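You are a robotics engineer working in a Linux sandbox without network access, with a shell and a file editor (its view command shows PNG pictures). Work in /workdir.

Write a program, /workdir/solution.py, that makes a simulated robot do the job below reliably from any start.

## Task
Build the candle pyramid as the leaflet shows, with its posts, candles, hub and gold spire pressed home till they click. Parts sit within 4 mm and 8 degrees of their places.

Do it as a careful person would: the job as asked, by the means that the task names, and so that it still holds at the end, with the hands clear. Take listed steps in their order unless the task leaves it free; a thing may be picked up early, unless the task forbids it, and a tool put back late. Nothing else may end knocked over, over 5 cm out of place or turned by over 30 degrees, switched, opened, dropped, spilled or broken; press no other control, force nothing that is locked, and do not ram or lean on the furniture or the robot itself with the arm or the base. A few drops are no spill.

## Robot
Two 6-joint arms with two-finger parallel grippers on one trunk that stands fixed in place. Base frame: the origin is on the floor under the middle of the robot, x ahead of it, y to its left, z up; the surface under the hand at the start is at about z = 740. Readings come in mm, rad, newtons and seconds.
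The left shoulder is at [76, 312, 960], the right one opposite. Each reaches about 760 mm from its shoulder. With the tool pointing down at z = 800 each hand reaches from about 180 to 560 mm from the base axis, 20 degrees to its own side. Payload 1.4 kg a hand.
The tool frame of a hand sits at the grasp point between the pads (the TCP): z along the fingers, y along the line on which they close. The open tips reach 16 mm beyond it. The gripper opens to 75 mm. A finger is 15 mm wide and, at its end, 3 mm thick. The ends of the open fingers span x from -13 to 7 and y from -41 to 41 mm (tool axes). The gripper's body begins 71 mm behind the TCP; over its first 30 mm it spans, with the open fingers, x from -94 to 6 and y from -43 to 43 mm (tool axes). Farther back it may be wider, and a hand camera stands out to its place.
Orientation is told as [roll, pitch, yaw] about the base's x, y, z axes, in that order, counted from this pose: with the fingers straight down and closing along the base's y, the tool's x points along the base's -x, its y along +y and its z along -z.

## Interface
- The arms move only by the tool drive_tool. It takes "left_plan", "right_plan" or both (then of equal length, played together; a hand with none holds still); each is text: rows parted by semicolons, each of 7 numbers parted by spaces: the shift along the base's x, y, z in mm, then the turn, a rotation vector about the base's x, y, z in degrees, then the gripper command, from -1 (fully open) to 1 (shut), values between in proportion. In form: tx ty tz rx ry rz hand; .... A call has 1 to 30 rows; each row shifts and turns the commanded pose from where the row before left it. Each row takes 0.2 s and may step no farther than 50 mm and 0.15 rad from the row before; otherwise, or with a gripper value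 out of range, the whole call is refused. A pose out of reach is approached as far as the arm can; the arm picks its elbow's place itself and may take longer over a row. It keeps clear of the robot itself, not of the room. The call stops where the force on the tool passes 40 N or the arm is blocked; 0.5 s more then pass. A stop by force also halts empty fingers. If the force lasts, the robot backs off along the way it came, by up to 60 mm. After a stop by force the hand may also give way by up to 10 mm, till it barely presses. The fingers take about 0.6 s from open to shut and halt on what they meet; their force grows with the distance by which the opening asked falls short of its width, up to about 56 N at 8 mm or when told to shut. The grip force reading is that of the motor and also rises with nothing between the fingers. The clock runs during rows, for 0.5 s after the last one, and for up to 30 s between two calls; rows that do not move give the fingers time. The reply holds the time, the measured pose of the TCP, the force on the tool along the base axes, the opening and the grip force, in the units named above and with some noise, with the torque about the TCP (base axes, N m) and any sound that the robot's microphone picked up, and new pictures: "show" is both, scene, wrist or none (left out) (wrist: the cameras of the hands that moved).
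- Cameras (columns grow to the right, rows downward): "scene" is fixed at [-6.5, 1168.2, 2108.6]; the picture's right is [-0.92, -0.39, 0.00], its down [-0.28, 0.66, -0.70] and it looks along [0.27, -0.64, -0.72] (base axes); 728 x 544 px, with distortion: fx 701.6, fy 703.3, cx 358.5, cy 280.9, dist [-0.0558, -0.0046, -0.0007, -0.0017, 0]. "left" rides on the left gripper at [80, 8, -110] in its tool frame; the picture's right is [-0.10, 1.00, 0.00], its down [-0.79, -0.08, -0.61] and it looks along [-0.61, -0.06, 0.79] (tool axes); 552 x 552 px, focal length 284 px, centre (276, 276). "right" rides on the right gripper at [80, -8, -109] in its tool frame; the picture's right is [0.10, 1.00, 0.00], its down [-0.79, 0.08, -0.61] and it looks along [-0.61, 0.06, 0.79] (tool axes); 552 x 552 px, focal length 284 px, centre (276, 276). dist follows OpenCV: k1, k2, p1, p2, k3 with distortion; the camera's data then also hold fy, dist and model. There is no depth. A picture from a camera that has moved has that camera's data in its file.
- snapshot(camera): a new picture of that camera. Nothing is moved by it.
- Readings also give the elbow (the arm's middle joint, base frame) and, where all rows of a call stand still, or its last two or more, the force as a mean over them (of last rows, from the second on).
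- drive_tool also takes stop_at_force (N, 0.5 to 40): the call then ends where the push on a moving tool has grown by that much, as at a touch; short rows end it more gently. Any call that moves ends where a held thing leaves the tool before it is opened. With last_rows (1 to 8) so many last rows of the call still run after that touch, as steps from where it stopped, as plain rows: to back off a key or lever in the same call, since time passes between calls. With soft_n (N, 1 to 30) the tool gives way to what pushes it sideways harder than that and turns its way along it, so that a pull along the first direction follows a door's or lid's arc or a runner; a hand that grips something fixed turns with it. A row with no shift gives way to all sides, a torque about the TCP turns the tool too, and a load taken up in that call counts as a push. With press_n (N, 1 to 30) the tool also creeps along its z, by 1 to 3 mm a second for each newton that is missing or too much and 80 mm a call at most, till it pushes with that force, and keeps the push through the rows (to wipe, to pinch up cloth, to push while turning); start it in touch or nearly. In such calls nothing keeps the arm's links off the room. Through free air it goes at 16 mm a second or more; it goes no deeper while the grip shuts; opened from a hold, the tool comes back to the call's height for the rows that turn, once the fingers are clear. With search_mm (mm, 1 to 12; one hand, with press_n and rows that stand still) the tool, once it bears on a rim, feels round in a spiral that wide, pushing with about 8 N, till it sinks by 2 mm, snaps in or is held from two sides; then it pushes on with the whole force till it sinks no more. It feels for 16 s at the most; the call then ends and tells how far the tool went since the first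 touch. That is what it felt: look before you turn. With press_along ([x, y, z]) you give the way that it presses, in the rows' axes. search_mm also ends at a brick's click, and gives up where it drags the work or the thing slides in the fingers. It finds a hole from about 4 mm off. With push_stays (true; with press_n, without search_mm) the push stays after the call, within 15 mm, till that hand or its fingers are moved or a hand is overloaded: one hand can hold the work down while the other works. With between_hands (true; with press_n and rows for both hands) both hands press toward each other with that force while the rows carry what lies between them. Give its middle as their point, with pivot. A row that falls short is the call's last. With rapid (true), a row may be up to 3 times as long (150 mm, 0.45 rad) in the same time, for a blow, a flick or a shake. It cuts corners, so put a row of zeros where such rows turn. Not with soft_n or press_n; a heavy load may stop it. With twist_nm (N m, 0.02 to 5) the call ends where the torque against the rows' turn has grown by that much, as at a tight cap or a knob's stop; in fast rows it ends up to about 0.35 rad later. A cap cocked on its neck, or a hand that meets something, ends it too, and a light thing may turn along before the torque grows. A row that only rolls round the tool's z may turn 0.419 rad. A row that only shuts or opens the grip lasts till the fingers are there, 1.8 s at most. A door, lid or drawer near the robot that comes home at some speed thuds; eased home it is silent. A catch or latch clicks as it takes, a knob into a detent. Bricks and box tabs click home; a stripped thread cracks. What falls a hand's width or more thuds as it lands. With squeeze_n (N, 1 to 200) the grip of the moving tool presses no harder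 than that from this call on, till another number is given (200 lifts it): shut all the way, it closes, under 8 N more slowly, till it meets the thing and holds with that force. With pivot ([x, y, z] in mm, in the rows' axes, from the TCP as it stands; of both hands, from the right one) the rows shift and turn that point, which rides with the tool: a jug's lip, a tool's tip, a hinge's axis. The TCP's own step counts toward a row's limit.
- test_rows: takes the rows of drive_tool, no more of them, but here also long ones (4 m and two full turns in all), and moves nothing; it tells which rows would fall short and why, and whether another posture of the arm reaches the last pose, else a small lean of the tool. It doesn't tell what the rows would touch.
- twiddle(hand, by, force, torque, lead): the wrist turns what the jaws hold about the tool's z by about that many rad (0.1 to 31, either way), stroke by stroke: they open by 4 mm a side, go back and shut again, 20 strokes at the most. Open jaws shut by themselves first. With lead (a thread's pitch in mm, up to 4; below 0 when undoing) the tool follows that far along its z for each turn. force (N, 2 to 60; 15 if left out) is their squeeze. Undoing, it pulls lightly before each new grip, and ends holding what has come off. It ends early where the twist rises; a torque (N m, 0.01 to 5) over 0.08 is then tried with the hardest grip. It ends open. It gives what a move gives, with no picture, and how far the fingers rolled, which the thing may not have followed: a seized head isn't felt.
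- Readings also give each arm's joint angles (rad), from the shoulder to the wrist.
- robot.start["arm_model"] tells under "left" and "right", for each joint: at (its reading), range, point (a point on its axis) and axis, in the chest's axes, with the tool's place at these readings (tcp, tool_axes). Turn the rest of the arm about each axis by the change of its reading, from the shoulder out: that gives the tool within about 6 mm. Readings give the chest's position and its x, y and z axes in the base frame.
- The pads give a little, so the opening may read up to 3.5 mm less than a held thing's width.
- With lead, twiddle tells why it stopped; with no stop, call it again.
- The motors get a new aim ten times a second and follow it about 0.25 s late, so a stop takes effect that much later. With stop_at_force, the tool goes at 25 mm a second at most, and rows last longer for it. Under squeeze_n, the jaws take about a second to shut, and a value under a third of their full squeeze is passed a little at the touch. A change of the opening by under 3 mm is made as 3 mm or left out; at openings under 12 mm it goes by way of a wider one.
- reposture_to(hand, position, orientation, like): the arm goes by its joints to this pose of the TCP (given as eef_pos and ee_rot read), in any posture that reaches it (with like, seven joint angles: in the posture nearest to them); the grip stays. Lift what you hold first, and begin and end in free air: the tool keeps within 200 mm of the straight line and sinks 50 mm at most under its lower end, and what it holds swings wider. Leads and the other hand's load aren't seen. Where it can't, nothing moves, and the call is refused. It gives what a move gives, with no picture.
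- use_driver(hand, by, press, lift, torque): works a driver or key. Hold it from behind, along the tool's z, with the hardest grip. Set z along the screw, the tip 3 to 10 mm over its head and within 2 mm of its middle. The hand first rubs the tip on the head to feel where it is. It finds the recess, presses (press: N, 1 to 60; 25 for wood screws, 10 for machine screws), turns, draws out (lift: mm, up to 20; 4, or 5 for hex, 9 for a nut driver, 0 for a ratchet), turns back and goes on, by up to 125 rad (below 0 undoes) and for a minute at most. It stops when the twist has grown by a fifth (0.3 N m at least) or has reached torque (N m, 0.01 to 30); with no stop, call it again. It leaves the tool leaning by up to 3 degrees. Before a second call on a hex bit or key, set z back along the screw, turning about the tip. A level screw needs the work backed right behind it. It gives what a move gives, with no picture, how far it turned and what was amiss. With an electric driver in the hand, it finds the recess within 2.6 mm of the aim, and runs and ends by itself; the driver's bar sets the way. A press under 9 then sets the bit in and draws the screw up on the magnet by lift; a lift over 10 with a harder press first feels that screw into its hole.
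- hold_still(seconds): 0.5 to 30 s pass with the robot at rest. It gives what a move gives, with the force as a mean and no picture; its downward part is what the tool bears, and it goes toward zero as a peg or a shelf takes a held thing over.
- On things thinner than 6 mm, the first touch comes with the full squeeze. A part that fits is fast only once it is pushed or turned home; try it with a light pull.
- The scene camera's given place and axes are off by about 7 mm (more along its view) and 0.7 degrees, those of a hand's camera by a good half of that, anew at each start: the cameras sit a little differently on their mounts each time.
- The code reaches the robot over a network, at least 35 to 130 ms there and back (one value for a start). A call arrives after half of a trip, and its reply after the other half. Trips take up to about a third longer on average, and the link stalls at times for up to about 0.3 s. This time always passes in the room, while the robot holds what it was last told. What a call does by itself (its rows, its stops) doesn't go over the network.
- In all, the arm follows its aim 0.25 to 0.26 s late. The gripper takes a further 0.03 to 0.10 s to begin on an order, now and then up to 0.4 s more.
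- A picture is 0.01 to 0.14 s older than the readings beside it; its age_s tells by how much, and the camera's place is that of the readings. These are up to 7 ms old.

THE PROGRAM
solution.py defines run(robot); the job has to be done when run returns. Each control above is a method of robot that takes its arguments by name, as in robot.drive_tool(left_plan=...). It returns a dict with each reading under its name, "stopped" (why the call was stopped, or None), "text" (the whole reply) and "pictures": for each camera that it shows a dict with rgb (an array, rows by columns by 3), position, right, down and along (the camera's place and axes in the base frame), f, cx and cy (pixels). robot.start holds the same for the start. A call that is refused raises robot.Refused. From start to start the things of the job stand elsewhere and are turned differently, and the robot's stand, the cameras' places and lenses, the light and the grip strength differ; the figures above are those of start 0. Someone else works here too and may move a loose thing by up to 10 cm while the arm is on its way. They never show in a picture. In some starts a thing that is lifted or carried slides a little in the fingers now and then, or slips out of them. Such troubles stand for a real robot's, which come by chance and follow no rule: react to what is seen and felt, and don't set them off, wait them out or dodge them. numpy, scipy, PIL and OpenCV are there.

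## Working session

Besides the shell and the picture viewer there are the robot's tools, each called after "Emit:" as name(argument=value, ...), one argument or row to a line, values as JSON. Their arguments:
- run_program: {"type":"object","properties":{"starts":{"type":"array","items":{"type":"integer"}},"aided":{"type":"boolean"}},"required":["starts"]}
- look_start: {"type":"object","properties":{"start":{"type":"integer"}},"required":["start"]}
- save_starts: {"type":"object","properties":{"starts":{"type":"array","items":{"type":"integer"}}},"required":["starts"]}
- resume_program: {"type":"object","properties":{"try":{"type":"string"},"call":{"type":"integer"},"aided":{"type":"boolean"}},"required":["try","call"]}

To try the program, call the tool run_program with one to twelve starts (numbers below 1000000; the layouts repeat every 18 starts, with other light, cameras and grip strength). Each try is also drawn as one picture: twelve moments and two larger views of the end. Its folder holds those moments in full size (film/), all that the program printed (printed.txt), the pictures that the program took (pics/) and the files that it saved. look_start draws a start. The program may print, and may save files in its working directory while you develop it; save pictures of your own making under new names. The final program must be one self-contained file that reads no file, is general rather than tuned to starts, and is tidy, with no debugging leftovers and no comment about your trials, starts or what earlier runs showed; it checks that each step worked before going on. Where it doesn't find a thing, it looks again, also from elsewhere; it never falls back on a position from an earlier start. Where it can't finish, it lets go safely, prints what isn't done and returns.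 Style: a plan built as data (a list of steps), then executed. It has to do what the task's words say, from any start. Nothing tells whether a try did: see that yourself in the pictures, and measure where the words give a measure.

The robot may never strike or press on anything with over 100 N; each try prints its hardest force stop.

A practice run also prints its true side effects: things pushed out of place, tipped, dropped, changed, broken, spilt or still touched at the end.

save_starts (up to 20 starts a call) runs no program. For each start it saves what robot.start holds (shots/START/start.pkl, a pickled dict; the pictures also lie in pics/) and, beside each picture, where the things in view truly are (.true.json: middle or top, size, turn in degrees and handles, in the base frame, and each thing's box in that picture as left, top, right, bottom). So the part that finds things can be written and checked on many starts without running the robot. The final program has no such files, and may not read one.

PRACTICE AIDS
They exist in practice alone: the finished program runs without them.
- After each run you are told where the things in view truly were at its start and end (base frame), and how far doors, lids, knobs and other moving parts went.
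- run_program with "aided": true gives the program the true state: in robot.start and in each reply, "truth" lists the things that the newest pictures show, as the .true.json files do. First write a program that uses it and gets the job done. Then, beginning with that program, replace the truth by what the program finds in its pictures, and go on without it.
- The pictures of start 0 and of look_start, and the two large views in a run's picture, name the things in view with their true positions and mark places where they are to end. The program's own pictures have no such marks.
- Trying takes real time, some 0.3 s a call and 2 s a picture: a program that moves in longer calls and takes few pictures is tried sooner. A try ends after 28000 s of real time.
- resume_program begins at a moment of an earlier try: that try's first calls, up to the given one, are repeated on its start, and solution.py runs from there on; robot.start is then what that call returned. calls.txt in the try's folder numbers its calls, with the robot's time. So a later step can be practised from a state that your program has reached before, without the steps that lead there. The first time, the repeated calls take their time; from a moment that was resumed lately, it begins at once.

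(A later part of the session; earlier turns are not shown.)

View /workdir/tmp/z3.png

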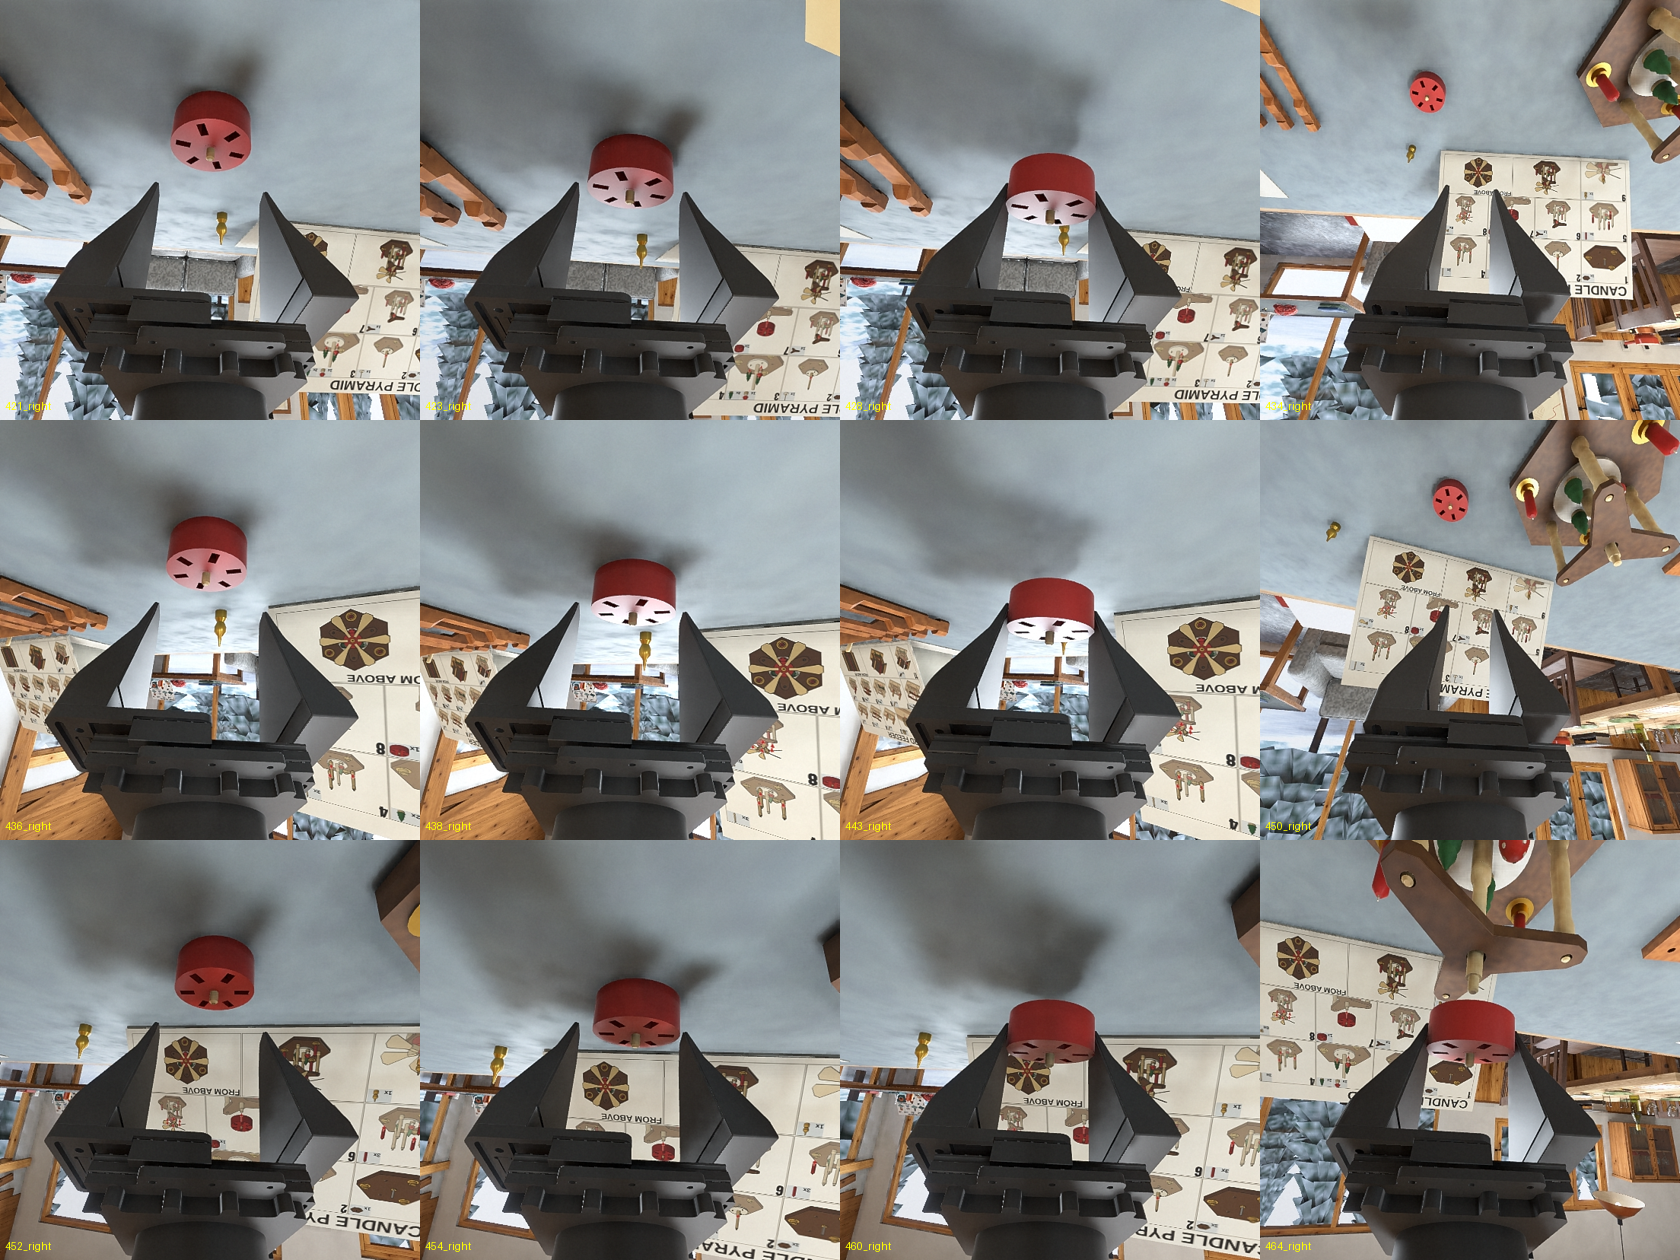

